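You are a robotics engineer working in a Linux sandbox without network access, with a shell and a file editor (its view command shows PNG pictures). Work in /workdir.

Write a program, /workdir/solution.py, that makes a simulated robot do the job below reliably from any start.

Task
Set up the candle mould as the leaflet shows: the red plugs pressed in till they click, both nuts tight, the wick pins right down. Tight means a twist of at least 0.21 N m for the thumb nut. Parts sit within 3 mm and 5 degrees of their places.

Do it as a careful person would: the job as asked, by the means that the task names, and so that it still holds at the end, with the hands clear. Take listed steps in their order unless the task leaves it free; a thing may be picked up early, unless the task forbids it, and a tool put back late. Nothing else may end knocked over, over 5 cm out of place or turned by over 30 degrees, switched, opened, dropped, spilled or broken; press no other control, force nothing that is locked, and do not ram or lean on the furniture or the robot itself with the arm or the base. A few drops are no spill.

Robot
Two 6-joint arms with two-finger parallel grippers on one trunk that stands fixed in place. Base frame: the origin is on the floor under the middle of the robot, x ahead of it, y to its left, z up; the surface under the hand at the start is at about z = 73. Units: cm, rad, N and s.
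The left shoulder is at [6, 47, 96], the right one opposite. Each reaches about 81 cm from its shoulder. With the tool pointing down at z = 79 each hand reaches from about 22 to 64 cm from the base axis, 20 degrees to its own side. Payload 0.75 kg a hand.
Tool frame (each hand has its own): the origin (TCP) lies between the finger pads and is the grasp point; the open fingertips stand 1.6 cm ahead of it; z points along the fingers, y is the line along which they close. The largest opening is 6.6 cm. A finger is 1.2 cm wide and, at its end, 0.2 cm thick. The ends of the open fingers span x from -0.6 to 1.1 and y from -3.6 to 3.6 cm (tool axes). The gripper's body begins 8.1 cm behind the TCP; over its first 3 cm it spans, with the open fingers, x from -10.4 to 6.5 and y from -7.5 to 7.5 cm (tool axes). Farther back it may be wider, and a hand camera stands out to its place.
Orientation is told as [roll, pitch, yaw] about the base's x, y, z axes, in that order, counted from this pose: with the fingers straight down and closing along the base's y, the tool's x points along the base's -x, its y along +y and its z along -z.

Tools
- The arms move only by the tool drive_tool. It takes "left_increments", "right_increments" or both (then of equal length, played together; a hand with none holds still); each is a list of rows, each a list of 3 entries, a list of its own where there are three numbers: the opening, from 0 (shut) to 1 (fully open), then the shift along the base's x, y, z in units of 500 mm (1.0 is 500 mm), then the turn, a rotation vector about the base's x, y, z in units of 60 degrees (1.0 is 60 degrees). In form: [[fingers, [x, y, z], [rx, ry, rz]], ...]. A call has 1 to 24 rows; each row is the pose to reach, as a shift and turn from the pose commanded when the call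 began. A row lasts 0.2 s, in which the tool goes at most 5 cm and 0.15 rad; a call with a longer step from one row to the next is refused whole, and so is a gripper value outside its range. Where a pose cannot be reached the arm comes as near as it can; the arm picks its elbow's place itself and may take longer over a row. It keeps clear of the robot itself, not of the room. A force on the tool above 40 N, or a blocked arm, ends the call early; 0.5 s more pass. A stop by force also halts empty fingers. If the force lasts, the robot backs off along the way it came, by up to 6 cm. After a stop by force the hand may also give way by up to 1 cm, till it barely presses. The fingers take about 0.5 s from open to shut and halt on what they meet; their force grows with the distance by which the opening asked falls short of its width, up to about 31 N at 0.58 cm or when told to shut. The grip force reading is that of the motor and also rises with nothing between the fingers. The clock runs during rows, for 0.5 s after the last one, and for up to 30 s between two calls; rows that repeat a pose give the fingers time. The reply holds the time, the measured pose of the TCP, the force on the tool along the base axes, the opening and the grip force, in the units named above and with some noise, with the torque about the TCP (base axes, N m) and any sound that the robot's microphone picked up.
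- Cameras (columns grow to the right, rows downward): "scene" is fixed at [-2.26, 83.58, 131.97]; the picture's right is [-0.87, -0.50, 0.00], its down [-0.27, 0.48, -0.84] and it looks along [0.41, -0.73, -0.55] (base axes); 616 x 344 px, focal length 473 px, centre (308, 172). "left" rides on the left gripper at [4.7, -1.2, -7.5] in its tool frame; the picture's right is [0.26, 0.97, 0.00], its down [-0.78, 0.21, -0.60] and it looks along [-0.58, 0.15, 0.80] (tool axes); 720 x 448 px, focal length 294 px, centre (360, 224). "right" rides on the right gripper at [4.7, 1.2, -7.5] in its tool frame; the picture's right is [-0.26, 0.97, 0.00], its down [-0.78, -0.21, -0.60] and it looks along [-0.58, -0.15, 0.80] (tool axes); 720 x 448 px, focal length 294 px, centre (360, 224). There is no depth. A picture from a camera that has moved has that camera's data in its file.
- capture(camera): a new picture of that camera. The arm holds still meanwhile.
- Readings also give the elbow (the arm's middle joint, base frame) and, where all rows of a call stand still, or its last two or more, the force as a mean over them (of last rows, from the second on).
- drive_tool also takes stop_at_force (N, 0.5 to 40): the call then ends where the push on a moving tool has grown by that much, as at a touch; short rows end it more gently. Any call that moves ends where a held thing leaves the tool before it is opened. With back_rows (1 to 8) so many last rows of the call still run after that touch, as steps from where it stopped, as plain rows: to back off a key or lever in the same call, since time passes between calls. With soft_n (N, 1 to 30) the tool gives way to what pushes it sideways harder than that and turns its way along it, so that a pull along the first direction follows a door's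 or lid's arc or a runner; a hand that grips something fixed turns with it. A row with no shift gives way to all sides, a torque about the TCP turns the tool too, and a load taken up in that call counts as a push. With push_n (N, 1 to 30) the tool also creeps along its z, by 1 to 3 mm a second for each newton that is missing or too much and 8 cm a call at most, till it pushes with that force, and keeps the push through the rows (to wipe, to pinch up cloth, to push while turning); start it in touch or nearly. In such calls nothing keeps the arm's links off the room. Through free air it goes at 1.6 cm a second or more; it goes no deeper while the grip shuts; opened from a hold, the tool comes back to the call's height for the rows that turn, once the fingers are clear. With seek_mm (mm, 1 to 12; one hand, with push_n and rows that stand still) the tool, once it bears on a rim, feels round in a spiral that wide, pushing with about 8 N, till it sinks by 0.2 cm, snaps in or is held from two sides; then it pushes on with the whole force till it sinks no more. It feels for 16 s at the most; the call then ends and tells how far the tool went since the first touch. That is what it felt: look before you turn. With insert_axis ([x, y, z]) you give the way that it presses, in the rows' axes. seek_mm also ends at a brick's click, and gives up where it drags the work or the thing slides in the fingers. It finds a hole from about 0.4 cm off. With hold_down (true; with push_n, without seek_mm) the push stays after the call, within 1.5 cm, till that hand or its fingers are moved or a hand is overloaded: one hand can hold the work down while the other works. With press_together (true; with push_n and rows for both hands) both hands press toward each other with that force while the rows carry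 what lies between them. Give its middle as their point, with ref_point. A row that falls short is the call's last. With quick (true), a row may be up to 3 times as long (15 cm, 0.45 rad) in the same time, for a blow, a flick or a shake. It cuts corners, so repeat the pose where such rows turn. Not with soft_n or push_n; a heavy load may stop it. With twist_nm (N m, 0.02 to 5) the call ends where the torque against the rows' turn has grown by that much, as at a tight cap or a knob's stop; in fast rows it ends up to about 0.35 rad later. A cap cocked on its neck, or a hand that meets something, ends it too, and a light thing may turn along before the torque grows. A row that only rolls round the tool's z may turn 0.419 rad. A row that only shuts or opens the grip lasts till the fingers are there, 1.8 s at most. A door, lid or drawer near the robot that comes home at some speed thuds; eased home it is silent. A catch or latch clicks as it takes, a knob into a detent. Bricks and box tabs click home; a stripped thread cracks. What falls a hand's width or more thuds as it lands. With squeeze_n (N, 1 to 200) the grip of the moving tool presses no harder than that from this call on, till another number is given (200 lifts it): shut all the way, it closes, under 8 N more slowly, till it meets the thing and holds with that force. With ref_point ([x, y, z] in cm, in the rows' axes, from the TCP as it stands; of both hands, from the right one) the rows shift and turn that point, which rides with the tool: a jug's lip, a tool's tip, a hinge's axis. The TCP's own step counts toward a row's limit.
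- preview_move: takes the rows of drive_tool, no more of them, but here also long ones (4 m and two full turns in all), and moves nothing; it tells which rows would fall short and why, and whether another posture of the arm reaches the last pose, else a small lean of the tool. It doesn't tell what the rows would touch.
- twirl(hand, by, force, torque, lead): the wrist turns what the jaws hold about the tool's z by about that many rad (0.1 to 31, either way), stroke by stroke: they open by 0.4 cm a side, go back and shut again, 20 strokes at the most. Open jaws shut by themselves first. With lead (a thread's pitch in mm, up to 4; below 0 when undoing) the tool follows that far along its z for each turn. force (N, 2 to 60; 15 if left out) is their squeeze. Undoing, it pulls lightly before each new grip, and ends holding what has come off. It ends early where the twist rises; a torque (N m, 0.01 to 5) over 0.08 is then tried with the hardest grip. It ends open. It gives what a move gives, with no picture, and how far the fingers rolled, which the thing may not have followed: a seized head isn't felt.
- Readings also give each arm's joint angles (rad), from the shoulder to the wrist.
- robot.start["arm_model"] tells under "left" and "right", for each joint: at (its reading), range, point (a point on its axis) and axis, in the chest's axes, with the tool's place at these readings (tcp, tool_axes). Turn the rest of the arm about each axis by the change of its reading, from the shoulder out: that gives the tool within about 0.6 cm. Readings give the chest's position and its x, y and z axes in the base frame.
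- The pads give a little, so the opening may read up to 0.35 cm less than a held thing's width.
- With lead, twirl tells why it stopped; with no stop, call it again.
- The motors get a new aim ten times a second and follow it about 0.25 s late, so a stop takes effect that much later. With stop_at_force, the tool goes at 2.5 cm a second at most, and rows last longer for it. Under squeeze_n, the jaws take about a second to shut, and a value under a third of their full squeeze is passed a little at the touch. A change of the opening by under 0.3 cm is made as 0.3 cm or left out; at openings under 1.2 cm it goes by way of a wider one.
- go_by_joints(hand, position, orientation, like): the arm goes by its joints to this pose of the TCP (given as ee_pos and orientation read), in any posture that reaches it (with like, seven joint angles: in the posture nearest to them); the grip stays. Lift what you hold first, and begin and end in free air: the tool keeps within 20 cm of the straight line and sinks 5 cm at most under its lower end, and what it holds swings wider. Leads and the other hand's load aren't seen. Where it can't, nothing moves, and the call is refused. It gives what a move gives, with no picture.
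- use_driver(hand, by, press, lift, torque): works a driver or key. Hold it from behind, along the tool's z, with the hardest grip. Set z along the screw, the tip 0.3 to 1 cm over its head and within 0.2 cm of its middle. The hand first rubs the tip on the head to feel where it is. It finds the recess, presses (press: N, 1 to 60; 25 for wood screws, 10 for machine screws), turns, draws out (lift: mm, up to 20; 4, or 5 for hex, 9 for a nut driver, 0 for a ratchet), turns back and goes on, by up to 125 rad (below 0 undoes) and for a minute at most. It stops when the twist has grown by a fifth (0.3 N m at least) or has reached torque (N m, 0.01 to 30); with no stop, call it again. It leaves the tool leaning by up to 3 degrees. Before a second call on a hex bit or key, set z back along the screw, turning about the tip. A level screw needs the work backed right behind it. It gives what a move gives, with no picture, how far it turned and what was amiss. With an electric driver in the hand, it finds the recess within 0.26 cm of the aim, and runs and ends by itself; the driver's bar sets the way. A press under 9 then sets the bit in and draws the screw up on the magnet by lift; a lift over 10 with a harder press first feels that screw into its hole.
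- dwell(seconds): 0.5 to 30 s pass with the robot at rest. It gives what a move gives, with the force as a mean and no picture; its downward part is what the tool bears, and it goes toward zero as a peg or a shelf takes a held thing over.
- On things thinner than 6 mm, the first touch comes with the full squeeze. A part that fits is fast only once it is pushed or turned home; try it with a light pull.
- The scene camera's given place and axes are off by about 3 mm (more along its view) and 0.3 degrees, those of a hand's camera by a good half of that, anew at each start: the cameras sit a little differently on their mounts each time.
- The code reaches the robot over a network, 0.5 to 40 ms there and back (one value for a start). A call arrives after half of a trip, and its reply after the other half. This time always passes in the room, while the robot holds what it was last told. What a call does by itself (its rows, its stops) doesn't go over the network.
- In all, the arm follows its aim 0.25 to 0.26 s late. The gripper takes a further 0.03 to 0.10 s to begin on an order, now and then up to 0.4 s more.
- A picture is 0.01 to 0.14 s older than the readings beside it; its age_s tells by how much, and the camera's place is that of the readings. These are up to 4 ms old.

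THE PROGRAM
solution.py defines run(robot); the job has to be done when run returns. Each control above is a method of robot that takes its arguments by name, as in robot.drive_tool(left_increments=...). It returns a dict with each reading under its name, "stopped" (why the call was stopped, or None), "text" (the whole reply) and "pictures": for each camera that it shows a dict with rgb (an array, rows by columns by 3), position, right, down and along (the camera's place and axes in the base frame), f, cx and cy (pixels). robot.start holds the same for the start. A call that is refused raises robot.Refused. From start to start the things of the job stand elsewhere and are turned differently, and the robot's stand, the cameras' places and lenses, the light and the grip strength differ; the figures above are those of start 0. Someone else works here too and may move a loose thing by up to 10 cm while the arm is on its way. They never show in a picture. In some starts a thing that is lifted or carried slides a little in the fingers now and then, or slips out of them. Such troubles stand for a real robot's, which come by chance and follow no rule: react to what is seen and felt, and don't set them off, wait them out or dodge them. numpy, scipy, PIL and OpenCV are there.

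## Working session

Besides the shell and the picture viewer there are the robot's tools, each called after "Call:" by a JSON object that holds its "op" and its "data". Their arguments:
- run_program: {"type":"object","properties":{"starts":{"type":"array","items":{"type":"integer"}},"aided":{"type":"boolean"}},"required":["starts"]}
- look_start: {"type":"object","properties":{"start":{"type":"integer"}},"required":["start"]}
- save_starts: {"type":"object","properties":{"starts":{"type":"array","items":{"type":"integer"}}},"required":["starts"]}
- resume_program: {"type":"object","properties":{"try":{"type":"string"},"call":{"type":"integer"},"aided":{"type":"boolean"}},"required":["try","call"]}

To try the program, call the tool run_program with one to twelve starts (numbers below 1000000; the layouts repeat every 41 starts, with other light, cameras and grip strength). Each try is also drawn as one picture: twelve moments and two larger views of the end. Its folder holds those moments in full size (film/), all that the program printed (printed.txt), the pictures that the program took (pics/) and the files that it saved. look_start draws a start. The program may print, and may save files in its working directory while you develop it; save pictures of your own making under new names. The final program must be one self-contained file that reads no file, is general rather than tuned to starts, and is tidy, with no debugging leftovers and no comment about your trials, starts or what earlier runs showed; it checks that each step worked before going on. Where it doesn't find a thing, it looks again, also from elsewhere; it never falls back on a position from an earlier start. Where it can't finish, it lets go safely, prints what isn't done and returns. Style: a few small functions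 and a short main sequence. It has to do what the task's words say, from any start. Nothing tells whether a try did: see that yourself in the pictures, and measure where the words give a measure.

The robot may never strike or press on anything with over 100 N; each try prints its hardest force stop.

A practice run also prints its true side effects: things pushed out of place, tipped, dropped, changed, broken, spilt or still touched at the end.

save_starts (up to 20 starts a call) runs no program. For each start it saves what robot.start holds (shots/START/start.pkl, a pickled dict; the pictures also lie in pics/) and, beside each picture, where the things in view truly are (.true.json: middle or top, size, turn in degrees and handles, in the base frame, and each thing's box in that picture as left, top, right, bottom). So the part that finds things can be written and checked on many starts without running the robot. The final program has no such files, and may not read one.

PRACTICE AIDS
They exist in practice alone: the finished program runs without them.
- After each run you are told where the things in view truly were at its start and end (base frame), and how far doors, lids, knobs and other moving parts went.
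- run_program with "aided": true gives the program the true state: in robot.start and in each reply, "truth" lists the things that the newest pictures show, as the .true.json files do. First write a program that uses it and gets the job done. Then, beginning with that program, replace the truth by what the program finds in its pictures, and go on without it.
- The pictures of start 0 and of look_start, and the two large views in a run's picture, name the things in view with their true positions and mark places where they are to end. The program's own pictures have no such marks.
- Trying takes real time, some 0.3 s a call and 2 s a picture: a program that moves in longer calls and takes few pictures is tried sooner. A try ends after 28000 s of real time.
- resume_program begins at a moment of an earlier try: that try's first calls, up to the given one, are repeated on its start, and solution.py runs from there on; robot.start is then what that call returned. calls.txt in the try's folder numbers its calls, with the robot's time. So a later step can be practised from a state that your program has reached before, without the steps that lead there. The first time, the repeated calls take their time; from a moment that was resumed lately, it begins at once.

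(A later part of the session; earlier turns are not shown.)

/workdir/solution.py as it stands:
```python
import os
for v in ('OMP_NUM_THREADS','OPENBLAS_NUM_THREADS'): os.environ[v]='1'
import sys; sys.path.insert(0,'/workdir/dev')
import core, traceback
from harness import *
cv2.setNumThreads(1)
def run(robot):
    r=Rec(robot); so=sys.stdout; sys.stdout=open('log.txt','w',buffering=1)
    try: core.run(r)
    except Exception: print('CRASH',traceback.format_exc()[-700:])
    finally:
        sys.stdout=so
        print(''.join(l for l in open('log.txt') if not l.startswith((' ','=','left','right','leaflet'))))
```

Call:
{"op": "run_program", "data": {"starts": [249,255,256,265,272,276,278,282,283,284,285,286], "aided": true}}

```text
start 249: the program ran to its end; ended at 2122 s after 996 calls; force stops 0; side effects: mould tube0 on the floor; picture: runs/042_start249/film.png
truly, at the start (base frame, cm): pouring pan middle [25.2, -4.1, 73.7], turned -89.0 degrees; wick bar middle [34.2, -9.3, 73.6], turned 85.0 degrees; mould tube middle [33.1, -37.0, 77.2], turned 147.0 degrees; wick pin middle [48.2, -24.5, 80.0], turned -90.0 degrees; mould tube middle [32.0, -28.2, 77.2], turned -74.0 degrees; wick pin middle [48.2, -27.9, 80.0], turned -90.0 degrees; mould tube middle [45.8, -18.5, 77.2], turned -29.0 degrees; wick pin middle [48.2, -31.3, 80.0], turned -90.0 degrees; mould tube middle [43.2, -39.9, 77.2], turned -122.0 degrees; wick pin middle [48.2, -34.7, 80.0], turned -90.0 degrees; rubber plug middle [21.1, 15.3, 74.2], turned -114.0 degrees; rubber plug middle [33.8, 20.9, 74.2], turned -5.0 degrees; rubber plug middle [34.5, 9.0, 74.2], turned -88.0 degrees; thumb nut middle [45.6, 7.6, 73.7], turned 127.0 degrees; thumb nut middle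 [47.6, 15.4, 73.7], turned 136.0 degrees; mould leaflet middle [62.0, 3.0, 86.3], turned -89.0 degrees
truly, at the end (base frame, cm): pouring pan middle [25.2, -4.1, 73.7], turned -89.0 degrees; wick bar middle [34.2, -9.3, 73.6], turned 85.0 degrees; wick pin middle [48.2, -24.5, 80.0], turned -90.0 degrees; mould tube middle [40.2, -2.5, 79.9], turned -57.0 degrees; wick pin middle [48.2, -27.9, 80.0], turned -90.0 degrees; mould tube middle [40.2, 2.5, 79.9], turned -68.0 degrees; wick pin middle [48.2, -31.3, 80.0], turned -90.0 degrees; mould tube middle [40.2, -7.5, 79.9], turned -74.0 degrees; wick pin middle [48.2, -34.7, 80.0], turned -90.0 degrees; rubber plug middle [40.2, 2.5, 75.4], turned -164.0 degrees; rubber plug middle [40.2, -2.5, 75.4], turned 52.0 degrees; rubber plug middle [40.2, -7.5, 75.4], turned -43.0 degrees; rubber plug middle [40.2, -12.5, 75.4], turned -137.0 degrees; thumb nut middle [26.9, 14.0, 73.7], turned 120.0 degrees; thumb nut middle [47.6, 15.4, 73.7], turned 136.0 degrees; tea packet middle [23.7, -54.0, 73.9], turned -90.0 degrees
Trying again, since stopped in row 12 (right hand): the held thing left the tool; the commanded pose is now the measured one.
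Trying again, since a tube is not where it was.
Not done: a tube could not be put in its place. Still to be put in place: tubes, pan, bar, nuts, pins.

start 255: the program ran to its end; ended at 1525 s after 707 calls; force stops 0; side effects: none; picture: runs/042_start255/film.png
truly, at the start (base frame, cm): pouring pan middle [28.3, 11.5, 73.7], turned 94.0 degrees; wick bar middle [38.0, 6.2, 73.6], turned -92.0 degrees; mould tube middle [39.4, -18.3, 77.2], turned -150.0 degrees; wick pin middle [53.2, -9.5, 80.0], turned -90.0 degrees; mould tube middle [31.3, -18.6, 77.2], turned 146.0 degrees; wick pin middle [53.2, -12.9, 80.0], turned -90.0 degrees; mould tube middle [50.2, -30.7, 77.2], turned -7.0 degrees; wick pin middle [53.2, -16.3, 80.0], turned -90.0 degrees; mould tube middle [32.8, -7.2, 77.2], turned -98.0 degrees; wick pin middle [53.2, -19.7, 80.0], turned -90.0 degrees; rubber plug middle [27.3, 38.4, 74.2], turned -136.0 degrees; rubber plug middle [27.3, 30.1, 74.2], turned -98.0 degrees; rubber plug middle [43.0, 30.2, 74.2], turned -101.0 degrees; rubber plug middle [36.9, 23.4, 74.2], turned -92.0 degrees; thumb nut middle [51.1, 37.4, 73.7], turned -32.0 degrees; thumb nut middle [52.0, 21.0, 73.7], turned -92.0 degrees
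truly, at the end (base frame, cm): pouring pan middle [45.3, 10.0, 84.8], turned -90.0 degrees; wick bar middle [45.2, 10.0, 86.1], turned -90.0 degrees; mould tube middle [45.3, 12.5, 79.8], turned -103.0 degrees; wick pin middle [45.2, 7.5, 82.1], turned -26.0 degrees; mould tube middle [45.2, 7.5, 79.8], turned 135.0 degrees; wick pin middle [45.1, 2.4, 82.1], turned -50.0 degrees; mould tube middle [45.2, 2.5, 79.8], turned 48.0 degrees; wick pin middle [45.2, 12.5, 82.1], turned -102.0 degrees; mould tube middle [45.2, 17.5, 79.8], turned -119.0 degrees; wick pin middle [45.2, 17.5, 82.1], turned -89.0 degrees; rubber plug middle [45.2, 17.5, 75.4], turned -30.0 degrees; rubber plug middle [45.2, 12.5, 75.4], turned -103.0 degrees; rubber plug middle [45.2, 7.5, 75.4], turned -120.0 degrees; rubber plug middle [45.2, 2.5, 75.4], turned -107.0 degrees; thumb nut middle [45.2, 21.8, 87.4], turned -100.0 degrees; thumb nut middle [45.2, -1.8, 87.4], turned -148.0 degrees
The candle mould is set up.

start 256: the program ran to its end; ended at 1429 s after 657 calls; force stops 0; side effects: none; picture: runs/042_start256/film.png
truly, at the start (base frame, cm): pouring pan middle [23.9, -4.4, 73.7], turned -88.0 degrees; wick bar middle [31.6, -5.0, 73.6], turned -93.0 degrees; mould tube middle [45.7, -7.0, 77.2], turned 104.0 degrees; wick pin middle [48.2, -24.5, 80.0], turned -90.0 degrees; mould tube middle [32.1, -23.4, 77.2], turned -102.0 degrees; wick pin middle [48.2, -27.9, 80.0], turned -90.0 degrees; mould tube middle [52.1, -41.4, 77.2], turned -42.0 degrees; wick pin middle [48.2, -31.3, 80.0], turned -90.0 degrees; mould tube middle [48.1, -18.9, 77.2], turned 88.0 degrees; wick pin middle [48.2, -34.7, 80.0], turned -90.0 degrees; rubber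 plug middle [26.2, 16.4, 74.2], turned -71.0 degrees; rubber plug middle [27.0, 24.1, 74.2], turned 93.0 degrees; rubber plug middle [39.1, 12.7, 74.2], turned -177.0 degrees; thumb nut middle [31.9, 18.3, 73.7], turned -92.0 degrees; thumb nut middle [48.1, 17.5, 73.7], turned 115.0 degrees; mould leaflet middle [62.2, -12.1, 86.3], turned -91.0 degrees
truly, at the end (base frame, cm): pouring pan middle [40.2, -5.1, 84.8], turned -90.0 degrees; wick bar middle [40.2, -5.0, 86.1], turned -90.0 degrees; mould tube middle [40.3, 2.5, 79.8], turned 114.0 degrees; wick pin middle [40.2, 2.6, 82.1], turned -26.0 degrees; mould tube middle [40.3, -7.5, 79.8], turned -82.0 degrees; wick pin middle [40.2, -2.5, 82.1], turned -98.0 degrees; mould tube middle [40.2, -12.5, 79.8], turned 45.0 degrees; wick pin middle [40.2, -7.4, 82.1], turned -63.0 degrees; mould tube middle [40.2, -2.5, 79.8], turned 46.0 degrees; wick pin middle [40.2, -12.5, 82.1], turned -60.0 degrees; rubber plug middle [40.2, 2.5, 75.4], turned 119.0 degrees; rubber plug middle [40.2, -7.5, 75.4], turned -24.0 degrees; rubber plug middle [40.2, -2.5, 75.4], turned 85.0 degrees; rubber plug middle [40.2, -12.5, 75.4], turned -127.0 degrees; thumb nut middle [40.2, -16.8, 87.4], turned -175.0 degrees; thumb nut middle [40.2, 6.8, 87.4], turned 54.0 degrees
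The candle mould is set up.

start 265: the program ran to its end; ended at 1555 s after 720 calls; force stops 0; side effects: none; picture: runs/042_start265/film.png
truly, at the start (base frame, cm): pouring pan middle [29.2, 10.4, 73.7], turned -88.0 degrees; wick bar middle [38.2, 8.3, 73.6], turned 87.0 degrees; mould tube middle [38.7, -11.8, 77.2], turned -94.0 degrees; wick pin middle [53.2, -9.5, 80.0], turned -90.0 degrees; mould tube middle [45.0, -26.5, 77.2], turned -168.0 degrees; wick pin middle [53.2, -12.9, 80.0], turned -90.0 degrees; mould tube middle [50.7, 18.4, 77.2], turned 69.0 degrees; wick pin middle [53.2, -16.3, 80.0], turned -90.0 degrees; mould tube middle [45.9, -10.9, 77.2], turned -150.0 degrees; wick pin middle [53.2, -19.7, 80.0], turned -90.0 degrees; rubber plug middle [31.1, 36.5, 74.2], turned -106.0 degrees; rubber plug middle [31.4, 28.8, 74.2], turned -102.0 degrees; rubber plug middle [38.6, 34.9, 74.2], turned -87.0 degrees; rubber plug middle [40.7, 28.3, 74.2], turned -150.0 degrees; thumb nut middle [48.0, 33.0, 73.7], turned 57.0 degrees; thumb nut middle [49.6, 25.7, 73.7], turned -7.0 degrees
truly, at the end (base frame, cm): pouring pan middle [45.1, 9.9, 84.8], turned -90.0 degrees; wick bar middle [45.2, 9.9, 86.1], turned 90.0 degrees; mould tube middle [45.3, 7.5, 79.8], turned -114.0 degrees; wick pin middle [45.3, 17.5, 82.1], turned -28.0 degrees; mould tube middle [45.2, 2.5, 79.8], turned -119.0 degrees; wick pin middle [45.3, 12.5, 82.1], turned -46.0 degrees; mould tube middle [45.2, 17.5, 79.8], turned 64.0 degrees; wick pin middle [45.2, 7.5, 82.1], turned -33.0 degrees; mould tube middle [45.2, 12.5, 79.8], turned -100.0 degrees; wick pin middle [45.2, 2.5, 82.1], turned -44.0 degrees; rubber plug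 middle [45.2, 17.5, 75.4], turned -34.0 degrees; rubber plug middle [45.2, 7.5, 75.4], turned -112.0 degrees; rubber plug middle [45.2, 12.5, 75.4], turned -108.0 degrees; rubber plug middle [45.2, 2.5, 75.4], turned 166.0 degrees; thumb nut middle [45.2, 21.8, 87.4], turned -4.0 degrees; thumb nut middle [45.2, -1.8, 87.4], turned -57.0 degrees
The candle mould is set up.

start 272: the program ran to its end; ended at 1467 s after 679 calls; force stops 0; side effects: none; picture: runs/042_start272/film.png
truly, at the start (base frame, cm): pouring pan middle [22.8, -2.2, 73.7], turned -98.0 degrees; wick bar middle [31.8, 3.1, 73.6], turned -93.0 degrees; mould tube middle [62.4, -27.3, 77.2], turned -114.0 degrees; wick pin middle [48.2, -14.5, 80.0], turned -90.0 degrees; mould tube middle [37.1, -26.5, 77.2], turned 170.0 degrees; wick pin middle [48.2, -17.9, 80.0], turned -90.0 degrees; mould tube middle [31.3, -18.8, 77.2], turned -170.0 degrees; wick pin middle [48.2, -21.3, 80.0], turned -90.0 degrees; mould tube middle [41.6, -16.0, 77.2], turned -59.0 degrees; wick pin middle [48.2, -24.7, 80.0], turned -90.0 degrees; rubber plug middle [25.1, 32.5, 74.2], turned 38.0 degrees; rubber plug middle [23.3, 21.7, 74.2], turned -108.0 degrees; rubber plug middle [42.8, 25.9, 74.2], turned -121.0 degrees; rubber plug middle [33.0, 22.9, 74.2], turned -93.0 degrees; thumb nut middle [44.9, 34.6, 73.7], turned 144.0 degrees; thumb nut middle [48.0, 15.3, 73.7], turned -163.0 degrees
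truly, at the end (base frame, cm): pouring pan middle [40.2, 4.9, 84.8], turned -90.0 degrees; wick bar middle [40.2, 5.0, 86.1], turned -90.0 degrees; mould tube middle [40.2, -2.5, 79.8], turned -68.0 degrees; wick pin middle [40.1, 12.4, 82.1], turned -8.0 degrees; mould tube middle [40.2, 2.5, 79.8], turned -156.0 degrees; wick pin middle [40.2, 7.5, 82.1], turned -30.0 degrees; mould tube middle [40.2, 7.5, 79.8], turned 152.0 degrees; wick pin middle [40.3, 2.6, 82.1], turned -18.0 degrees; mould tube middle [40.2, 12.5, 79.8], turned -16.0 degrees; wick pin middle [40.3, -2.5, 82.1], turned -53.0 degrees; rubber plug middle [40.2, 12.5, 75.4], turned -30.0 degrees; rubber plug middle [40.2, 7.5, 75.4], turned -138.0 degrees; rubber plug middle [40.2, 2.5, 75.4], turned -144.0 degrees; rubber plug middle [40.2, -2.5, 75.4], turned -83.0 degrees; thumb nut middle [40.2, 16.8, 87.4], turned 47.0 degrees; thumb nut middle [40.2, -6.8, 87.4], turned 86.0 degrees
The candle mould is set up.

start 276: the program ran to its end; ended at 1503 s after 693 calls; force stops 0; side effects: none; picture: runs/042_start276/film.png
truly, at the start (base frame, cm): pouring pan middle [31.8, 2.9, 73.7], turned -96.0 degrees; wick bar middle [42.1, 0.8, 73.6], turned -101.0 degrees; mould tube middle [49.6, -15.4, 77.2], turned 180.0 degrees; wick pin middle [58.2, -14.5, 80.0], turned -90.0 degrees; mould tube middle [44.1, -35.2, 77.2], turned 108.0 degrees; wick pin middle [58.2, -17.9, 80.0], turned -90.0 degrees; mould tube middle [57.7, 13.1, 77.2], turned -122.0 degrees; wick pin middle [58.2, -21.3, 80.0], turned -90.0 degrees; mould tube middle [39.5, -22.7, 77.2], turned 61.0 degrees; wick pin middle [58.2, -24.7, 80.0], turned -90.0 degrees; rubber plug middle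 [34.2, 34.5, 74.2], turned 32.0 degrees; rubber plug middle [42.3, 19.4, 74.2], turned -88.0 degrees; rubber plug middle [43.2, 36.7, 74.2], turned 146.0 degrees; rubber plug middle [48.5, 29.9, 74.2], turned -107.0 degrees; thumb nut middle [65.5, 28.4, 73.7], turned -175.0 degrees; thumb nut middle [64.4, 21.0, 73.7], turned -60.0 degrees
truly, at the end (base frame, cm): pouring pan middle [50.2, 4.9, 84.8], turned -90.0 degrees; wick bar middle [50.1, 5.0, 86.1], turned -90.0 degrees; mould tube middle [50.2, 7.5, 79.8], turned -141.0 degrees; wick pin middle [50.1, 2.5, 82.1], turned -37.0 degrees; mould tube middle [50.3, -2.5, 79.8], turned 172.0 degrees; wick pin middle [50.2, -2.4, 82.1], turned -50.0 degrees; mould tube middle [50.1, 12.5, 79.8], turned -152.0 degrees; wick pin middle [50.2, 7.6, 82.1], turned -89.0 degrees; mould tube middle [50.2, 2.5, 79.8], turned 122.0 degrees; wick pin middle [50.2, 12.6, 82.1], turned -71.0 degrees; rubber plug middle [50.2, 7.5, 75.4], turned 2.0 degrees; rubber plug middle [50.2, -2.5, 75.4], turned -64.0 degrees; rubber plug middle [50.2, 12.5, 75.4], turned 176.0 degrees; rubber plug middle [50.2, 2.5, 75.4], turned -131.0 degrees; thumb nut middle [50.2, 16.8, 87.4], turned 91.0 degrees; thumb nut middle [50.2, -6.8, 87.4], turned -125.0 degrees
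The candle mould is set up.

start 278: the program ran to its end; ended at 1486 s after 671 calls; force stops 0; side effects: none; picture: runs/042_start278/film.png
truly, at the start (base frame, cm): pouring pan middle [26.9, 0.6, 73.7], turned -95.0 degrees; wick bar middle [36.6, -2.1, 73.6], turned -93.0 degrees; mould tube middle [51.9, -37.0, 77.2], turned -55.0 degrees; wick pin middle [53.2, -19.5, 80.0], turned -90.0 degrees; mould tube middle [28.9, -22.9, 77.2], turned 179.0 degrees; wick pin middle [53.2, -22.9, 80.0], turned -90.0 degrees; mould tube middle [36.5, -20.1, 77.2], turned 22.0 degrees; wick pin middle [53.2, -26.3, 80.0], turned -90.0 degrees; mould tube middle [43.2, -23.9, 77.2], turned 162.0 degrees; wick pin middle [53.2, -29.7, 80.0], turned -90.0 degrees; rubber plug middle [29.3, 28.1, 74.2], turned 61.0 degrees; rubber plug middle [26.2, 20.5, 74.2], turned -98.0 degrees; rubber plug middle [38.9, 28.8, 74.2], turned -66.0 degrees; rubber plug middle [44.6, 21.2, 74.2], turned -110.0 degrees; thumb nut middle [51.4, 20.2, 73.7], turned 72.0 degrees; thumb nut middle [51.6, 2.0, 73.7], turned 136.0 degrees
truly, at the end (base frame, cm): pouring pan middle [45.3, 0.0, 84.8], turned -90.0 degrees; wick bar middle [45.2, 0.1, 86.1], turned -90.0 degrees; mould tube middle [45.3, -7.5, 79.8], turned 15.0 degrees; wick pin middle [45.3, 7.5, 82.1], turned -29.0 degrees; mould tube middle [45.3, -2.5, 79.8], turned -155.0 degrees; wick pin middle [45.1, 2.5, 82.1], turned -28.0 degrees; mould tube middle [45.2, 7.5, 79.8], turned 83.0 degrees; wick pin middle [45.2, -2.4, 82.1], turned -101.0 degrees; mould tube middle [45.2, 2.5, 79.8], turned -164.0 degrees; wick pin middle [45.3, -7.5, 82.1], turned -66.0 degrees; rubber plug middle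 [45.2, -2.5, 75.4], turned 84.0 degrees; rubber plug middle [45.2, 2.5, 75.4], turned -93.0 degrees; rubber plug middle [45.2, 7.5, 75.4], turned -59.0 degrees; rubber plug middle [45.2, -7.5, 75.4], turned -81.0 degrees; thumb nut middle [45.2, -11.8, 87.4], turned -3.0 degrees; thumb nut middle [45.2, 11.8, 87.4], turned 55.0 degrees
The candle mould is set up.

start 282: the program ran to its end; ended at 1511 s after 682 calls; force stops 0; side effects: none; picture: runs/042_start282/film.png
truly, at the start (base frame, cm): pouring pan middle [30.2, 4.6, 73.7], turned -90.0 degrees; wick bar middle [37.5, 4.4, 73.6], turned 98.0 degrees; mould tube middle [49.3, -24.3, 77.2], turned 7.0 degrees; wick pin middle [58.2, -14.5, 80.0], turned -90.0 degrees; mould tube middle [57.1, -34.9, 77.2], turned 83.0 degrees; wick pin middle [58.2, -17.9, 80.0], turned -90.0 degrees; mould tube middle [40.6, -31.9, 77.2], turned 128.0 degrees; wick pin middle [58.2, -21.3, 80.0], turned -90.0 degrees; mould tube middle [56.8, -9.2, 77.2], turned 156.0 degrees; wick pin middle [58.2, -24.7, 80.0], turned -90.0 degrees; rubber plug middle [32.7, 30.0, 74.2], turned -116.0 degrees; rubber plug middle [34.1, 23.4, 74.2], turned 8.0 degrees; rubber plug middle [56.2, 26.8, 74.2], turned 19.0 degrees; rubber plug middle [40.0, 23.8, 74.2], turned -87.0 degrees; thumb nut middle [66.0, 27.5, 73.7], turned 109.0 degrees; thumb nut middle [47.9, 23.1, 73.7], turned 129.0 degrees
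truly, at the end (base frame, cm): pouring pan middle [50.2, 5.1, 84.8], turned 90.0 degrees; wick bar middle [50.3, 4.9, 86.1], turned 90.0 degrees; mould tube middle [50.2, 7.4, 79.8], turned 54.0 degrees; wick pin middle [50.3, 2.5, 82.1], turned -37.0 degrees; mould tube middle [50.2, -2.5, 79.8], turned 152.0 degrees; wick pin middle [50.3, -2.5, 82.1], turned -50.0 degrees; mould tube middle [50.2, 2.5, 79.8], turned -147.0 degrees; wick pin middle [50.2, 7.5, 82.1], turned -101.0 degrees; mould tube middle [50.2, 12.5, 79.8], turned 169.0 degrees; wick pin middle [50.2, 12.5, 82.1], turned -95.0 degrees; rubber plug middle [50.2, 12.5, 75.4], turned -47.0 degrees; rubber plug middle [50.2, 7.5, 75.4], turned -7.0 degrees; rubber plug middle [50.2, 2.5, 75.4], turned -17.0 degrees; rubber plug middle [50.2, -2.5, 75.4], turned -151.0 degrees; thumb nut middle [50.2, 16.8, 87.4], turned 17.0 degrees; thumb nut middle [50.2, -6.8, 87.4], turned 93.0 degrees
The candle mould is set up.

start 283: the program ran to its end; ended at 1620 s after 750 calls; force stops 0; side effects: none; picture: runs/042_start283/film.png
truly, at the start (base frame, cm): pouring pan middle [32.0, 3.3, 73.7], turned -99.0 degrees; wick bar middle [41.0, 2.6, 73.6], turned -98.0 degrees; mould tube middle [67.9, -21.6, 77.2], turned 159.0 degrees; wick pin middle [58.2, -14.5, 80.0], turned -90.0 degrees; mould tube middle [38.0, -26.4, 77.2], turned 146.0 degrees; wick pin middle [58.2, -17.9, 80.0], turned -90.0 degrees; mould tube middle [36.0, -33.6, 77.2], turned 86.0 degrees; wick pin middle [58.2, -21.3, 80.0], turned -90.0 degrees; mould tube middle [53.6, -19.7, 77.2], turned -136.0 degrees; wick pin middle [58.2, -24.7, 80.0], turned -90.0 degrees; rubber plug middle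 [30.8, 33.8, 74.2], turned 87.0 degrees; rubber plug middle [31.9, 22.4, 74.2], turned -108.0 degrees; rubber plug middle [41.9, 31.0, 74.2], turned -180.0 degrees; rubber plug middle [38.9, 22.5, 74.2], turned 134.0 degrees; thumb nut middle [48.2, 33.4, 73.7], turned 31.0 degrees; thumb nut middle [53.8, 23.3, 73.7], turned -169.0 degrees
truly, at the end (base frame, cm): pouring pan middle [50.2, 5.0, 84.8], turned -90.0 degrees; wick bar middle [50.2, 5.0, 86.1], turned -90.0 degrees; mould tube middle [50.2, -2.5, 79.8], turned -177.0 degrees; wick pin middle [50.3, 2.6, 82.1], turned -49.0 degrees; mould tube middle [50.1, 12.5, 79.8], turned -170.0 degrees; wick pin middle [50.2, -2.4, 82.1], turned -49.0 degrees; mould tube middle [50.2, 2.5, 79.8], turned 169.0 degrees; wick pin middle [50.2, 7.5, 82.1], turned -100.0 degrees; mould tube middle [50.2, 7.5, 79.8], turned -80.0 degrees; wick pin middle [50.2, 12.5, 82.1], turned -107.0 degrees; rubber plug middle [50.2, 12.5, 75.4], turned 158.0 degrees; rubber plug middle [50.2, 7.5, 75.4], turned -120.0 degrees; rubber plug middle [50.2, 2.5, 75.4], turned 116.0 degrees; rubber plug middle [50.2, -2.5, 75.4], turned 75.0 degrees; thumb nut middle [50.2, 16.8, 87.4], turned -88.0 degrees; thumb nut middle [50.2, -6.8, 87.4], turned 3.0 degrees
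Trying again, since a plug is not where it was.
The candle mould is set up.

start 284: the program ran to its end; ended at 1583 s after 704 calls; force stops 0; side effects: none; picture: runs/042_start284/film.png
truly, at the start (base frame, cm): pouring pan middle [32.9, -3.4, 73.7], turned 82.0 degrees; wick bar middle [42.7, -6.8, 73.6], turned -89.0 degrees; mould tube middle [34.0, -30.5, 77.2], turned -124.0 degrees; wick pin middle [58.2, -14.5, 80.0], turned -90.0 degrees; mould tube middle [56.2, -5.6, 77.2], turned 106.0 degrees; wick pin middle [58.2, -17.9, 80.0], turned -90.0 degrees; mould tube middle [48.8, -31.5, 77.2], turned -119.0 degrees; wick pin middle [58.2, -21.3, 80.0], turned -90.0 degrees; mould tube middle [65.4, -29.2, 77.2], turned 90.0 degrees; wick pin middle [58.2, -24.7, 80.0], turned -90.0 degrees; rubber plug middle [31.1, 35.3, 74.2], turned 149.0 degrees; rubber plug middle [42.7, 17.2, 74.2], turned -54.0 degrees; rubber plug middle [34.7, 25.4, 74.2], turned -85.0 degrees; rubber plug middle [44.4, 30.4, 74.2], turned -64.0 degrees; thumb nut middle [57.4, 28.9, 73.7], turned -83.0 degrees; thumb nut middle [51.4, 29.5, 73.7], turned -73.0 degrees
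truly, at the end (base frame, cm): pouring pan middle [50.2, 5.0, 84.8], turned 90.0 degrees; wick bar middle [50.2, 5.0, 86.1], turned -90.0 degrees; mould tube middle [50.2, 2.5, 79.8], turned -46.0 degrees; wick pin middle [50.2, 2.5, 82.1], turned -25.0 degrees; mould tube middle [50.2, 12.5, 79.8], turned 149.0 degrees; wick pin middle [50.2, -2.5, 82.1], turned -49.0 degrees; mould tube middle [50.2, -2.5, 79.8], turned -57.0 degrees; wick pin middle [50.3, 7.5, 82.1], turned -102.0 degrees; mould tube middle [50.2, 7.5, 79.8], turned 89.0 degrees; wick pin middle [50.3, 12.5, 82.1], turned -109.0 degrees; rubber plug middle [50.2, 12.5, 75.4], turned -140.0 degrees; rubber plug middle [50.2, -2.5, 75.4], turned -112.0 degrees; rubber plug middle [50.2, 2.5, 75.4], turned -69.0 degrees; rubber plug middle [50.2, 7.5, 75.4], turned -96.0 degrees; thumb nut middle [50.2, -6.8, 87.4], turned -108.0 degrees; thumb nut middle [50.2, 16.8, 87.4], turned -178.0 degrees
The candle mould is set up.

start 285: the program ran to its end; ended at 1518 s after 734 calls; force stops 0; side effects: none; picture: runs/042_start285/film.png
truly, at the start (base frame, cm): pouring pan middle [29.0, -5.1, 73.7], turned -93.0 degrees; wick bar middle [40.2, -4.4, 73.6], turned -91.0 degrees; mould tube middle [39.2, -32.3, 77.2], turned -122.0 degrees; wick pin middle [53.2, -24.5, 80.0], turned -90.0 degrees; mould tube middle [38.4, -45.9, 77.2], turned 152.0 degrees; wick pin middle [53.2, -27.9, 80.0], turned -90.0 degrees; mould tube middle [47.3, -35.7, 77.2], turned 48.0 degrees; wick pin middle [53.2, -31.3, 80.0], turned -90.0 degrees; mould tube middle [40.6, -26.4, 77.2], turned 83.0 degrees; wick pin middle [53.2, -34.7, 80.0], turned -90.0 degrees; rubber plug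 middle [25.2, 24.7, 74.2], turned -98.0 degrees; rubber plug middle [30.4, 12.9, 74.2], turned 169.0 degrees; rubber plug middle [37.3, 22.3, 74.2], turned -63.0 degrees; rubber plug middle [38.4, 13.6, 74.2], turned -34.0 degrees; thumb nut middle [54.0, 23.8, 73.7], turned -63.0 degrees; thumb nut middle [46.1, 22.1, 73.7], turned -146.0 degrees
truly, at the end (base frame, cm): pouring pan middle [45.2, -5.1, 84.8], turned -90.0 degrees; wick bar middle [45.2, -4.9, 86.1], turned -90.0 degrees; mould tube middle [45.2, -2.5, 79.8], turned -98.0 degrees; wick pin middle [45.3, 2.5, 82.1], turned -28.0 degrees; mould tube middle [45.2, -12.5, 79.8], turned -133.0 degrees; wick pin middle [45.3, -2.5, 82.1], turned -28.0 degrees; mould tube middle [45.2, -7.5, 79.8], turned 90.0 degrees; wick pin middle [45.2, -7.4, 82.1], turned -63.0 degrees; mould tube middle [45.2, 2.5, 79.8], turned 93.0 degrees; wick pin middle [45.2, -12.5, 82.1], turned -50.0 degrees; rubber plug middle [45.2, 2.5, 75.4], turned 26.0 degrees; rubber plug middle [45.2, -7.5, 75.4], turned 102.0 degrees; rubber plug middle [45.2, -2.5, 75.4], turned -49.0 degrees; rubber plug middle [45.2, -12.5, 75.4], turned -94.0 degrees; thumb nut middle [45.2, 6.8, 87.4], turned -153.0 degrees; thumb nut middle [45.2, -16.8, 87.4], turned 111.0 degrees
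The candle mould is set up.

start 286: the program ran to its end; ended at 1462 s after 699 calls; force stops 0; side effects: none; picture: runs/042_start286/film.png
truly, at the start (base frame, cm): pouring pan middle [33.6, -4.9, 73.7], turned -84.0 degrees; wick bar middle [44.1, -8.7, 73.6], turned -81.0 degrees; mould tube middle [44.9, -35.0, 77.2], turned -45.0 degrees; wick pin middle [58.2, -19.5, 80.0], turned -90.0 degrees; mould tube middle [43.4, -29.2, 77.2], turned -179.0 degrees; wick pin middle [58.2, -22.9, 80.0], turned -90.0 degrees; mould tube middle [51.5, -19.8, 77.2], turned 16.0 degrees; wick pin middle [58.2, -26.3, 80.0], turned -90.0 degrees; mould tube middle [73.6, -22.2, 77.2], turned -28.0 degrees; wick pin middle [58.2, -29.7, 80.0], turned -90.0 degrees; rubber plug middle [33.2, 29.1, 74.2], turned -18.0 degrees; rubber plug middle [37.1, 15.5, 74.2], turned 127.0 degrees; rubber plug middle [47.1, 32.7, 74.2], turned 20.0 degrees; rubber plug middle [44.5, 12.1, 74.2], turned 76.0 degrees; thumb nut middle [42.1, 22.8, 73.7], turned -127.0 degrees; thumb nut middle [51.7, 24.9, 73.7], turned 13.0 degrees
truly, at the end (base frame, cm): pouring pan middle [50.2, 0.0, 84.8], turned -90.0 degrees; wick bar middle [50.1, 0.1, 86.1], turned -90.0 degrees; mould tube middle [50.2, -2.5, 79.8], turned -18.0 degrees; wick pin middle [50.2, 2.6, 82.1], turned -33.0 degrees; mould tube middle [50.2, 2.5, 79.8], turned -120.0 degrees; wick pin middle [50.2, -2.4, 82.1], turned -35.0 degrees; mould tube middle [50.2, 7.5, 79.8], turned 67.0 degrees; wick pin middle [50.2, -7.4, 82.1], turned -47.0 degrees; mould tube middle [50.2, -7.5, 79.8], turned 30.0 degrees; wick pin middle [50.2, 7.6, 82.1], turned -96.0 degrees; rubber plug middle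 [50.2, 2.5, 75.4], turned -21.0 degrees; rubber plug middle [50.2, -2.5, 75.4], turned 177.0 degrees; rubber plug middle [50.2, 7.5, 75.4], turned 55.0 degrees; rubber plug middle [50.2, -7.5, 75.4], turned 28.0 degrees; thumb nut middle [50.2, -11.8, 87.4], turned 142.0 degrees; thumb nut middle [50.2, 11.8, 87.4], turned -70.0 degrees
The candle mould is set up.
```

```bash
cd /workdir; cp /workdir/dev/final_041.py /workdir/solution.py; cmp /workdir/solution.py /workdir/runs/041_start206/solution.py && echo same; ls runs/042_start249; tail -60 runs/042_start249/log.txt
```

```text
same
calls.pkl
calls.txt
film
film.png
log.txt
pics
printed.txt
solution.py
state_explored.pkl
state_plug.pkl
state_trouble.pkl
tick
    check tube [-2.6  1.1 -1.2] [ 0.  -0.6  0. ] 0.37 0.38 100 error 0.14         true-est [ 0.  50.   0.2] -57.0 0
    check tube [ 0.4 -0.   0.4] [-0.2 -0.3  0. ] 0.36 0.34 390 error 0.05         true-est [  0.  100.    0.2] -57.0 0
    check tube [-2.7  1.8  1.2] [ 0.2 -0.2  0. ] 0.33 0.36 277 error 0.13         true-est [ 0.  50.   0.2] -57.0 0
    check tube [1.7 0.8 0.8] [-0.8 -0.3  0. ] 0.32 0.34 1549 error 0.11         true-est [  0.  100.    0.2] -57.0 0
    check tube [-2.7  1.6  0.6] [1.4 1.1 0. ] 0.34 0.35 1480 error 0.12         true-est [ 0.  50.   0.2] -57.0 0
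  pick tube [  3.  -34.9  -0. ] right tilt 10 0 hd 11 to [ 0.  -2.5  2.6] hd 61 cost 0.2 t 549.7 call 272
    located [-0.03 -0.04 -0.01] 0.96 96
       settle [0.6]
    width 3.29 33.0 off [0.06 0.15 0.07]
    in hand [ 1.1 -0.5 -1.8] [-0.2 -1.   0. ] [0.98, 0.99] 85 base [(0.76, 24)] [0. 0. 0.] 
         true-est [-0.4  0.8  0.2] -74.0 1
       settle [0.4]
      probe [0.05 0.02 2.79] [-0.  -0.1  0. ] [1.0, -0.3, 0.8] 3.28 4
      down [ 0.02 -0.03  2.61] [-0.  -0.1  0. ] [1.3, 0.0, 3.9] 3.28 4
      5 [ 0.02 -0.04  2.61] [-0.  -0.1  0. ] [-1.1, -0.7, 7.1] 3.29 4
    check tube [ 0.  -0.6 -0.1] [-0.  -0.3 -0. ] 0.96 0.96 84 error 0.02         true-est [0.  0.  0.2] -74.0 0
    check tube [-3.6 -0.4 -0.2] [ 0.1 -1.2  0. ] 0.4 0.33 233 error 0.05         true-est [ 0.  50.   0.2] -74.0 0
    check tube [ 1.7  1.2 -1.9] [ 0.1 -0.8 -0. ] 0.34 0.34 404 error 0.22         true-est [ 0.  50.   0.2] -74.0 0
    check tube [ 1.3 -2.2  0.4] [-0.8  0.2  0. ] 0.33 0.31 1487 error 0.07         true-est [ 0.  50.   0.2] -74.0 0
    check tube [-3.7 -0.3 -0.8] [ 0.1 -1.1 -0. ] 0.4 0.41 234 error 0.12         true-est [ 0.  50.   0.2] -74.0 0
    check tube [-2.6  0.9 -0.3] [-0.2  0.7  0. ] 0.35 0.33 408 error 0.05         true-est [ 0.  50.   0.2] -74.0 0
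    check tube [-3.1  0.6  0.7] [-0.7  1.3 -0. ] 0.35 0.31 1490 error 0.11         true-est [ 0.  50.   0.2] -74.0 0
    check tube [-3.4 -0.1  0. ] [-0.6  0.2 -0. ] 0.36 0.4 235 error 0.02         true-est [ 0.  50.   0.2] -74.0 0
  found tube [ -6.29 -38.44   0.02] [-0. -0.  1.] 0.72 122
    check tube [ 1.8 -1.3 -2.9] [-0.3 -0.3  0. ] 0.32 0.35 404 error 0.31         true-est [ 0.  50.   0.2] -74.0 0
  pick tube [ -6.3 -38.4   0. ] right tilt 0 0 hd 8 to [ 0.  -7.5  2.6] hd 69 cost 0.2 t 890.3 call 427
    located [0.28 0.05 0.01] 0.27 96
Trying again, since a tube is not where it was.
    check tube [ 0.3  0.6 11.1] [ 0.1  0.3 -0. ] 0.29 0.41 20 error 1.12         true-est [ 0.  50.   0.2] -74.0 0
    check tube [1.  1.7 2.1] [-0.4  0.7  0. ] 0.35 0.37 155 error 0.23         true-est [ 0.  50.   0.2] -74.0 0
    check tube [ 0.3 -0.7  0.5] [ 0.5  0.8 -0. ] 0.3 0.32 1055 error 0.08         true-est [ 0.  50.   0.2] -74.0 0
    check tube [-3.7 -0.1 -0.2] [ 0.2 -1.1  0. ] 0.42 0.38 234 error 0.05         true-est [ 0.  50.   0.2] -74.0 0
    check tube [ 1.5 -1.2 -2.9] [-0.6 -0.2  0. ] 0.32 0.36 401 error 0.31         true-est [ 0.  50.   0.2] -74.0 0
    check tube [-1.7  2.  -0.5] [0.  0.1 0. ] 0.29 0.33 1390 error 0.05         true-est [ 0.  50.   0.2] -74.0 0
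    check tube [-4.9 -3.7 -0.5] [-0.3 -0.6  0. ] 0.46 0.42 230 error 0.07         true-est [ 0.  50.   0.2] -74.0 0
    check tube [ 1.8 -2.  -2. ] [ 0.1 -0.6 -0. ] 0.35 0.35 402 error 0.22         true-est [ 0.  50.   0.2] -74.0 0
    check tube [-1.2  1.7 -1.5] [-0.1  0.3  0. ] 0.3 0.32 1302 error 0.16         true-est [ 0.  50.   0.2] -74.0 0
    check tube [ 1.5 -2.1 -1.1] [-0.3 -0.2  0. ] 0.33 0.39 224 error 0.12         true-est [ 0.  50.   0.2] -74.0 0
    check tube [-2.   1.9 -0.3] [0.2 0.1 0. ] 0.32 0.36 406 error 0.03         true-est [ 0.  50.   0.2] -74.0 0
    check tube [-2.4  1.4  0.1] [-0.5 -1.   0. ] 0.32 0.32 1361 error 0.04         true-est [ 0.  50.   0.2] -74.0 0
    check tube [ 1.5 -2.6 -2.8] [ 0.1 -0.4  0. ] 0.38 0.4 222 error 0.3         true-est [ 0.  50.   0.2] -74.0 0
    check tube [-1.7  1.9 -0.8] [0.3 0.2 0. ] 0.31 0.37 401 error 0.09         true-est [ 0.  50.   0.2] -74.0 0
    check tube [-2.5  1.3 -0.4] [0.1 0.1 0. ] 0.31 0.35 1453 error 0.04         true-est [ 0.  50.   0.2] -74.0 0
    check tube [ 1.4 -2.5 -2.6] [ 0.  -0.4  0. ] 0.37 0.36 221 error 0.27         true-est [ 0.  50.   0.2] -74.0 0
    check tube [ 1.5 -0.1 -2.4] [-0.1 -0.6 -0. ] 0.33 0.34 403 error 0.25         true-est [ 0.  50.   0.2] -74.0 0
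    check tube [ 0.8 -2.1  0.6] [ 0.3 -0.2  0.1] 0.29 0.31 1359 error 0.07         true-est [ 0.  50.   0.2] -74.0 0
    check tube [-3.6 -0.2 -0.8] [ 0.1 -1.3 -0. ] 0.42 0.37 235 error 0.12         true-est [ 0.  50.   0.2] -74.0 0
    check tube [ 1.7 -2.2 -2.8] [-0.3 -0.4 -0. ] 0.35 0.35 402 error 0.29         true-est [ 0.  50.   0.2] -74.0 0
    check tube [-1.5  2.6  0.9] [ 0.4  0.3 -0. ] 0.35 0.34 1355 error 0.1         true-est [ 0.  50.   0.2] -74.0 0
    check tube [ 1.5 -2.  -1.3] [-0.3 -0.6  0. ] 0.34 0.4 224 error 0.15         true-est [ 0.  50.   0.2] -74.0 0
    check tube [ 1.7 -2.6 -1.9] [ 0.1 -0.7  0. ] 0.34 0.36 399 error 0.21         true-est [ 0.  50.   0.2] -74.0 0
    check tube [-2.2  1.3 -0.3] [0.1 0.4 0. ] 0.3 0.31 1516 error 0.05         true-est [ 0.  50.   0.2] -74.0 0
    check tube [-3.7  0.1 -0. ] [ 0.3 -1.  -0. ] 0.38 0.38 236 error 0.03         true-est [ 0.  50.   0.2] -74.0 0
    check tube [-0.3  2.3 -0.3] [-0.3 -0.4 -0. ] 0.33 0.38 407 error 0.05         true-est [ 0.  50.   0.2] -74.0 0
    check tube [ 0.7 -0.2 -0.8] [-0.5 -0.5  0. ] 0.3 0.3 1332 error 0.1         true-est [ 0.  50.   0.2] -74.0 0
    check tube [-3.3  1.2 -1.3] [ 3.2 -1.5 -0. ] 0.32 0.4 234 error 0.26         true-est [ 0.  50.   0.2] -74.0 0
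  found tube [ -6.31 -38.43   0.01] [ 0. -0.  1.] 0.71 122
    check tube [ 1.6 -0.2 -2.6] [ 0.1 -0.4  0. ] 0.34 0.32 398 error 0.27         true-est [ 0.  50.   0.2] -74.0 0
== checkpoint trouble call 994 t 2110.1 {'cpu': (0, 602), 'go_by_joints': (3, 4), 'drive_tool': (591, 2305), 'capture': (400, 470)}
Not done: a tube could not be put in its place. Still to be put in place: tubes, pan, bar, nuts, pins.
```

```bash
cd /workdir; cat runs/042_start249/printed.txt | tail -40; wc -l solution.py; sed -n 1,80p solution.py
```

```text
Trying again, since stopped in row 12 (right hand): the held thing left the tool; the commanded pose is now the measured one.
Trying again, since a tube is not where it was.
Not done: a tube could not be put in its place. Still to be put in place: tubes, pan, bar, nuts, pins.

1929 solution.py
"""Sets up the candle mould: plugs, tubes, pan, bar, nuts and pins, in the leaflet's order.

Lengths are in cm, angles in rad, and poses are 4 x 4 matrices. The work frame has its origin
on the table under the middle of the mould's base, y along the base and z up. Each arm
calibrates itself from what its camera sees of the base, and all parts are found and measured
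by fitting their outlines to the pictures.
"""
from contextlib import suppress
from dataclasses import dataclass
from heapq import heappop, heappush
from itertools import chain, islice, product, takewhile
from math import dist

import cv2
import numpy as np
from numpy.linalg import inv, norm
from scipy.ndimage import gaussian_filter1d, maximum_filter
from scipy.spatial import ConvexHull
from scipy.spatial.transform import Rotation

DEG = np.pi / 180
UP = np.array([0.0, 0.0, 1.0])
TABLE_HEIGHT = 73.0
RANDOM = np.random.default_rng(0)


class Trouble(Exception):
    """A step could not be done."""


# ---------------------------------------------------------------- poses

def pose(shift=(0, 0, 0), turn=(0, 0, 0)):
    T = np.eye(4)
    T[:3, :3] = cv2.Rodrigues(np.array(turn, float))[0]
    T[:3, 3] = shift
    return T


def about(axis, angle):
    return pose(turn=np.eye(3)[axis] * angle)


def nudge(x):
    return pose(x[:3], x[3:])


def swing(T):
    """The rotation vector of a pose."""
    return Rotation.from_matrix(T[:3, :3]).as_rotvec()


def offset(T):
    """The shift and the rotation vector of a pose: the inverse of nudge."""
    return np.r_[T[:3, 3], swing(T)]


def apply(T, points):
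    return np.asarray(points) @ T[:3, :3].T + T[:3, 3]


def heading(T):
    return np.arctan2(T[1, 0], T[0, 0])


def bearing(T, point):
    """The heading from a pose's origin toward a point."""
    return np.arctan2(point[1] - T[1, 3], point[0] - T[0, 3])


def flat(x, y, z=0.0, yaw=0.0):
    return pose((x, y, z), UP * yaw)


def upright(T):
    return T[2, 2] > 0.9


def spread(*sigmas):
    return np.diag(np.square(np.concatenate([np.ravel(s) for s in sigmas])))
```

```bash
cd /workdir; grep -n -v "check tube" runs/042_start249/log.txt | tail -70; grep -n "left the tool" runs/042_start249/calls.txt | head; sed -n 255,300p runs/042_start249/calls.txt | cut -c1-220
```

```text
61:       settle [1.2]
62:    width 2.51 12.6 off [ 0.06 -0.17  0.19]
63:    in hand [-1.8  0.1  0.5] [0.  0.7 0. ] [0.76, 0.76] 50 base [(0.9, 69)] [ 0.1 -0.   0.1] 
64:         true-est [ 0.5  0.  -1.4] 52.0 0
65:       settle [2.2, 0.8]
66:      probe [-0.03 -0.07  1.42] [ 0.  -0.   0.2] [-1.9, 3.3, 1.8] 2.84 2
67:      down [-0.03 -0.07  1.42] [ 0.  -0.   0.2] [-0.3, 1.2, 1.5] 2.84 2
68:      22 [-0.06 -0.04  1.15] [-0.1  0.2  0.3] [-0.5, 1.4, 22.7] 2.85 3
69:      eased [-0.07 -0.02  1.19] [-0.1  0.2  0.3] [-1.1, 0.5, 6.4] 2.85 3
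70:    check plug [-0.4 -0.2  0.3] [-0.   0.1  0. ] 0.81 0.83 49 error 0.04         true-est [0. 0. 0.] 52.0 0
71:  pick plug [-19.4  30.6   0. ] left tilt 35 0 hd -165 to [0.  7.5 1.2] hd 19 cost 2.1 t 291.5 call 135
72:    located [0.05 0.01 0.02] 0.78 66
73:       settle [1.3]
74:    width 2.51 10.0 off [ 0.01 -0.16  0.26]
75:    in hand [-0.6  0.2 -0.1] [-0.1 -0.4  0. ] [0.84, 0.86] 49 base [(0.78, 45)] [-0.  -0.   0.3] 
76:         true-est [ 0.4 -0.1 -0.7] -164.0 0
77:       settle [1.1, 0.5]
78:      probe [ 0.14 -0.11  1.83] [-0.2 -0.4  0.2] [-3.9, 5.3, 7.2] 2.83 3
79:    in hand [-0.4 -0.1  0.7] [ 0.  -0.8 -0. ] [0.82, 0.84] 50 base [(0.74, 38)] [-0.1 -0.1  0.1] 
80:         true-est [ 1.   0.1 -0.9] -164.0 0
81:       settle [2.7, 0.8]
82:      probe [-0.02  0.    1.45] [-0.  -0.   0.1] [-1.4, 2.3, 3.4] 2.83 3
83:      down [-0.02 -0.01  1.45] [-0.  -0.   0.1] [-1.6, 0.5, 1.2] 2.83 3
84:      22 [-0.04 -0.06  1.12] [-0.2  0.1  0.1] [1.2, -1.7, 23.1] 2.84 4
85:      eased [-0.05 -0.04  1.16] [-0.2  0.  -0.1] [-0.2, -3.6, 5.5] 2.84 4
86:    check plug [-0.3 -0.1  0. ] [ 0.   0.2 -0. ] 0.84 0.9 49 error 0.01         true-est [0. 0. 0.] -164.0 0
87:== checkpoint plug call 163 t 351.4 {'cpu': (0, 169), 'go_by_joints': (2, 3), 'drive_tool': (120, 544), 'capture': (41, 63)}
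88:  pick tube [  5.6 -13.5   0. ] right tilt 10 0 hd 108 to [0.  7.5 2.6] hd 68 cost 1.2 t 92.8 call 163
89:    located [-0.02 -0.02  0.  ] 0.95 96
90:       settle [0.8]
91:    width 3.29 32.9 off [0.03 0.02 0.02]
92:    in hand [-0.4 -0.8 -2.2] [-0.5 -0.3  0. ] [0.99, 0.99] 85 base [(0.57, 34)] [0. 0. 0.] 
93:         true-est [-0.2  0.4 -0.5] -68.0 1
94:       settle [0.8]
95:      probe [-0.04 -0.06  2.65] [-0.1  0.2  0.1] [-0.8, -1.6, -1.0] 3.28 4
96:      down [-0.02 -0.04  2.63] [-0.1  0.1  0.1] [0.4, -0.4, 5.7] 3.28 4
97:      5 [ 0.01 -0.03  2.62] [-0.2 -0.   0. ] [-0.3, 0.6, 12.9] 3.28 4
99:  pick tube [ -8.2 -23.2   0. ] right tilt 10 0 hd 36 to [0.  2.5 2.6] hd 53 cost 0.2 t 390.4 call 182
100:    located [-0.01 -0.07 -0.01] 0.97 96
101:       settle [0.3]
102:    width 3.32 33.0 off [0.05 0.09 0.04]
103:    in hand [ 0.8 -0.5  0.3] [-0.2 -0.4  0. ] [1.0, 1.0] 86 base [(0.75, 27)] [0.1 0.  0.1] 
104:         true-est [ 0.6  0.9 -0.6] -57.0 0
105:       settle [1.0]
106:      probe [-0.03 -0.01  2.78] [-0.3 -0.  -0. ] [0.0, 0.8, 0.3] 3.31 4
107:      down [-0.   -0.    2.68] [-0.1 -0.1 -0.1] [0.1, -0.6, 0.9] 3.31 4
108:      5 [-0.05 -0.06  2.63] [-0.   0.1 -0.3] [-0.4, -1.1, 8.0] 3.31 4
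110:  pick tube [ -7.1 -32.1   0. ] right tilt 0 0 hd 21 to [ 0.  -2.5  2.6] hd 61 cost 0.2 t 423.3 call 200
111:    located [-0.   -0.04  0.  ] 0.94 95
112:       settle [0.3]
113:    width 3.35 33.0 off [-0.06  0.03 -0.04]
114:    STOP ["right joints allow a turn about the tool's z of: [3.142, -2.967]", 'stopped in row 12 (right hand): the held thing left the tool; the commanded pose is now the measured one']
115:Trying again, since stopped in row 12 (right hand): the held thing left the tool; the commanded pose is now the measured one.
122:  pick tube [  3.  -34.9  -0. ] right tilt 10 0 hd 11 to [ 0.  -2.5  2.6] hd 61 cost 0.2 t 549.7 call 272
123:    located [-0.03 -0.04 -0.01] 0.96 96
124:       settle [0.6]
125:    width 3.29 33.0 off [0.06 0.15 0.07]
126:    in hand [ 1.1 -0.5 -1.8] [-0.2 -1.   0. ] [0.98, 0.99] 85 base [(0.76, 24)] [0. 0. 0.] 
127:         true-est [-0.4  0.8  0.2] -74.0 1
128:       settle [0.4]
129:      probe [0.05 0.02 2.79] [-0.  -0.1  0. ] [1.0, -0.3, 0.8] 3.28 4
130:      down [ 0.02 -0.03  2.61] [-0.  -0.1  0. ] [1.3, 0.0, 3.9] 3.28 4
131:      5 [ 0.02 -0.04  2.61] [-0.  -0.1  0. ] [-1.1, -0.7, 7.1] 3.29 4
140:  found tube [ -6.29 -38.44   0.02] [-0. -0.  1.] 0.72 122
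142:  pick tube [ -6.3 -38.4   0. ] right tilt 0 0 hd 8 to [ 0.  -7.5  2.6] hd 69 cost 0.2 t 890.3 call 427
143:    located [0.28 0.05 0.01] 0.27 96
144:Trying again, since a tube is not where it was.
173:  found tube [ -6.31 -38.43   0.01] [ 0. -0.  1.] 0.71 122
175:== checkpoint trouble call 994 t 2110.1 {'cpu': (0, 602), 'go_by_joints': (3, 4), 'drive_tool': (591, 2305), 'capture': (400, 470)}
176:Not done: a tube could not be put in its place. Still to be put in place: tubes, pan, bar, nuts, pins.
255 524.6 s drive_tool
256 524.6 s capture
257 528.1 s drive_tool
258 528.1 s capture
259 532.0 s drive_tool
260 532.0 s capture
261 534.5 s drive_tool
262 534.5 s capture
263 538.0 s drive_tool
264 538.0 s capture
265 541.7 s drive_tool
266 541.7 s capture
267 545.2 s drive_tool
268 545.2 s capture
269 546.6 s drive_tool
270 546.6 s capture
271 549.7 s drive_tool
272 549.7 s capture
273 568.3 s drive_tool
274 568.3 s capture
275 570.1 s drive_tool
276 572.2 s drive_tool
277 573.1 s drive_tool
278 574.4 s drive_tool
279 580.4 s drive_tool
280 583.7 s drive_tool
281 583.7 s capture
282 584.9 s drive_tool
283 586.8 s drive_tool
284 588.4 s drive_tool
285 589.5 s drive_tool
286 590.8 s drive_tool
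287 591.9 s drive_tool
288 593.4 s drive_tool
289 593.4 s capture
290 597.1 s drive_tool
291 598.0 s drive_tool
292 598.0 s capture
293 600.7 s drive_tool
294 600.7 s capture
295 603.3 s drive_tool
296 603.3 s capture
297 613.5 s drive_tool
298 614.8 s drive_tool
299 619.9 s drive_tool
300 621.0 s drive_tool
```

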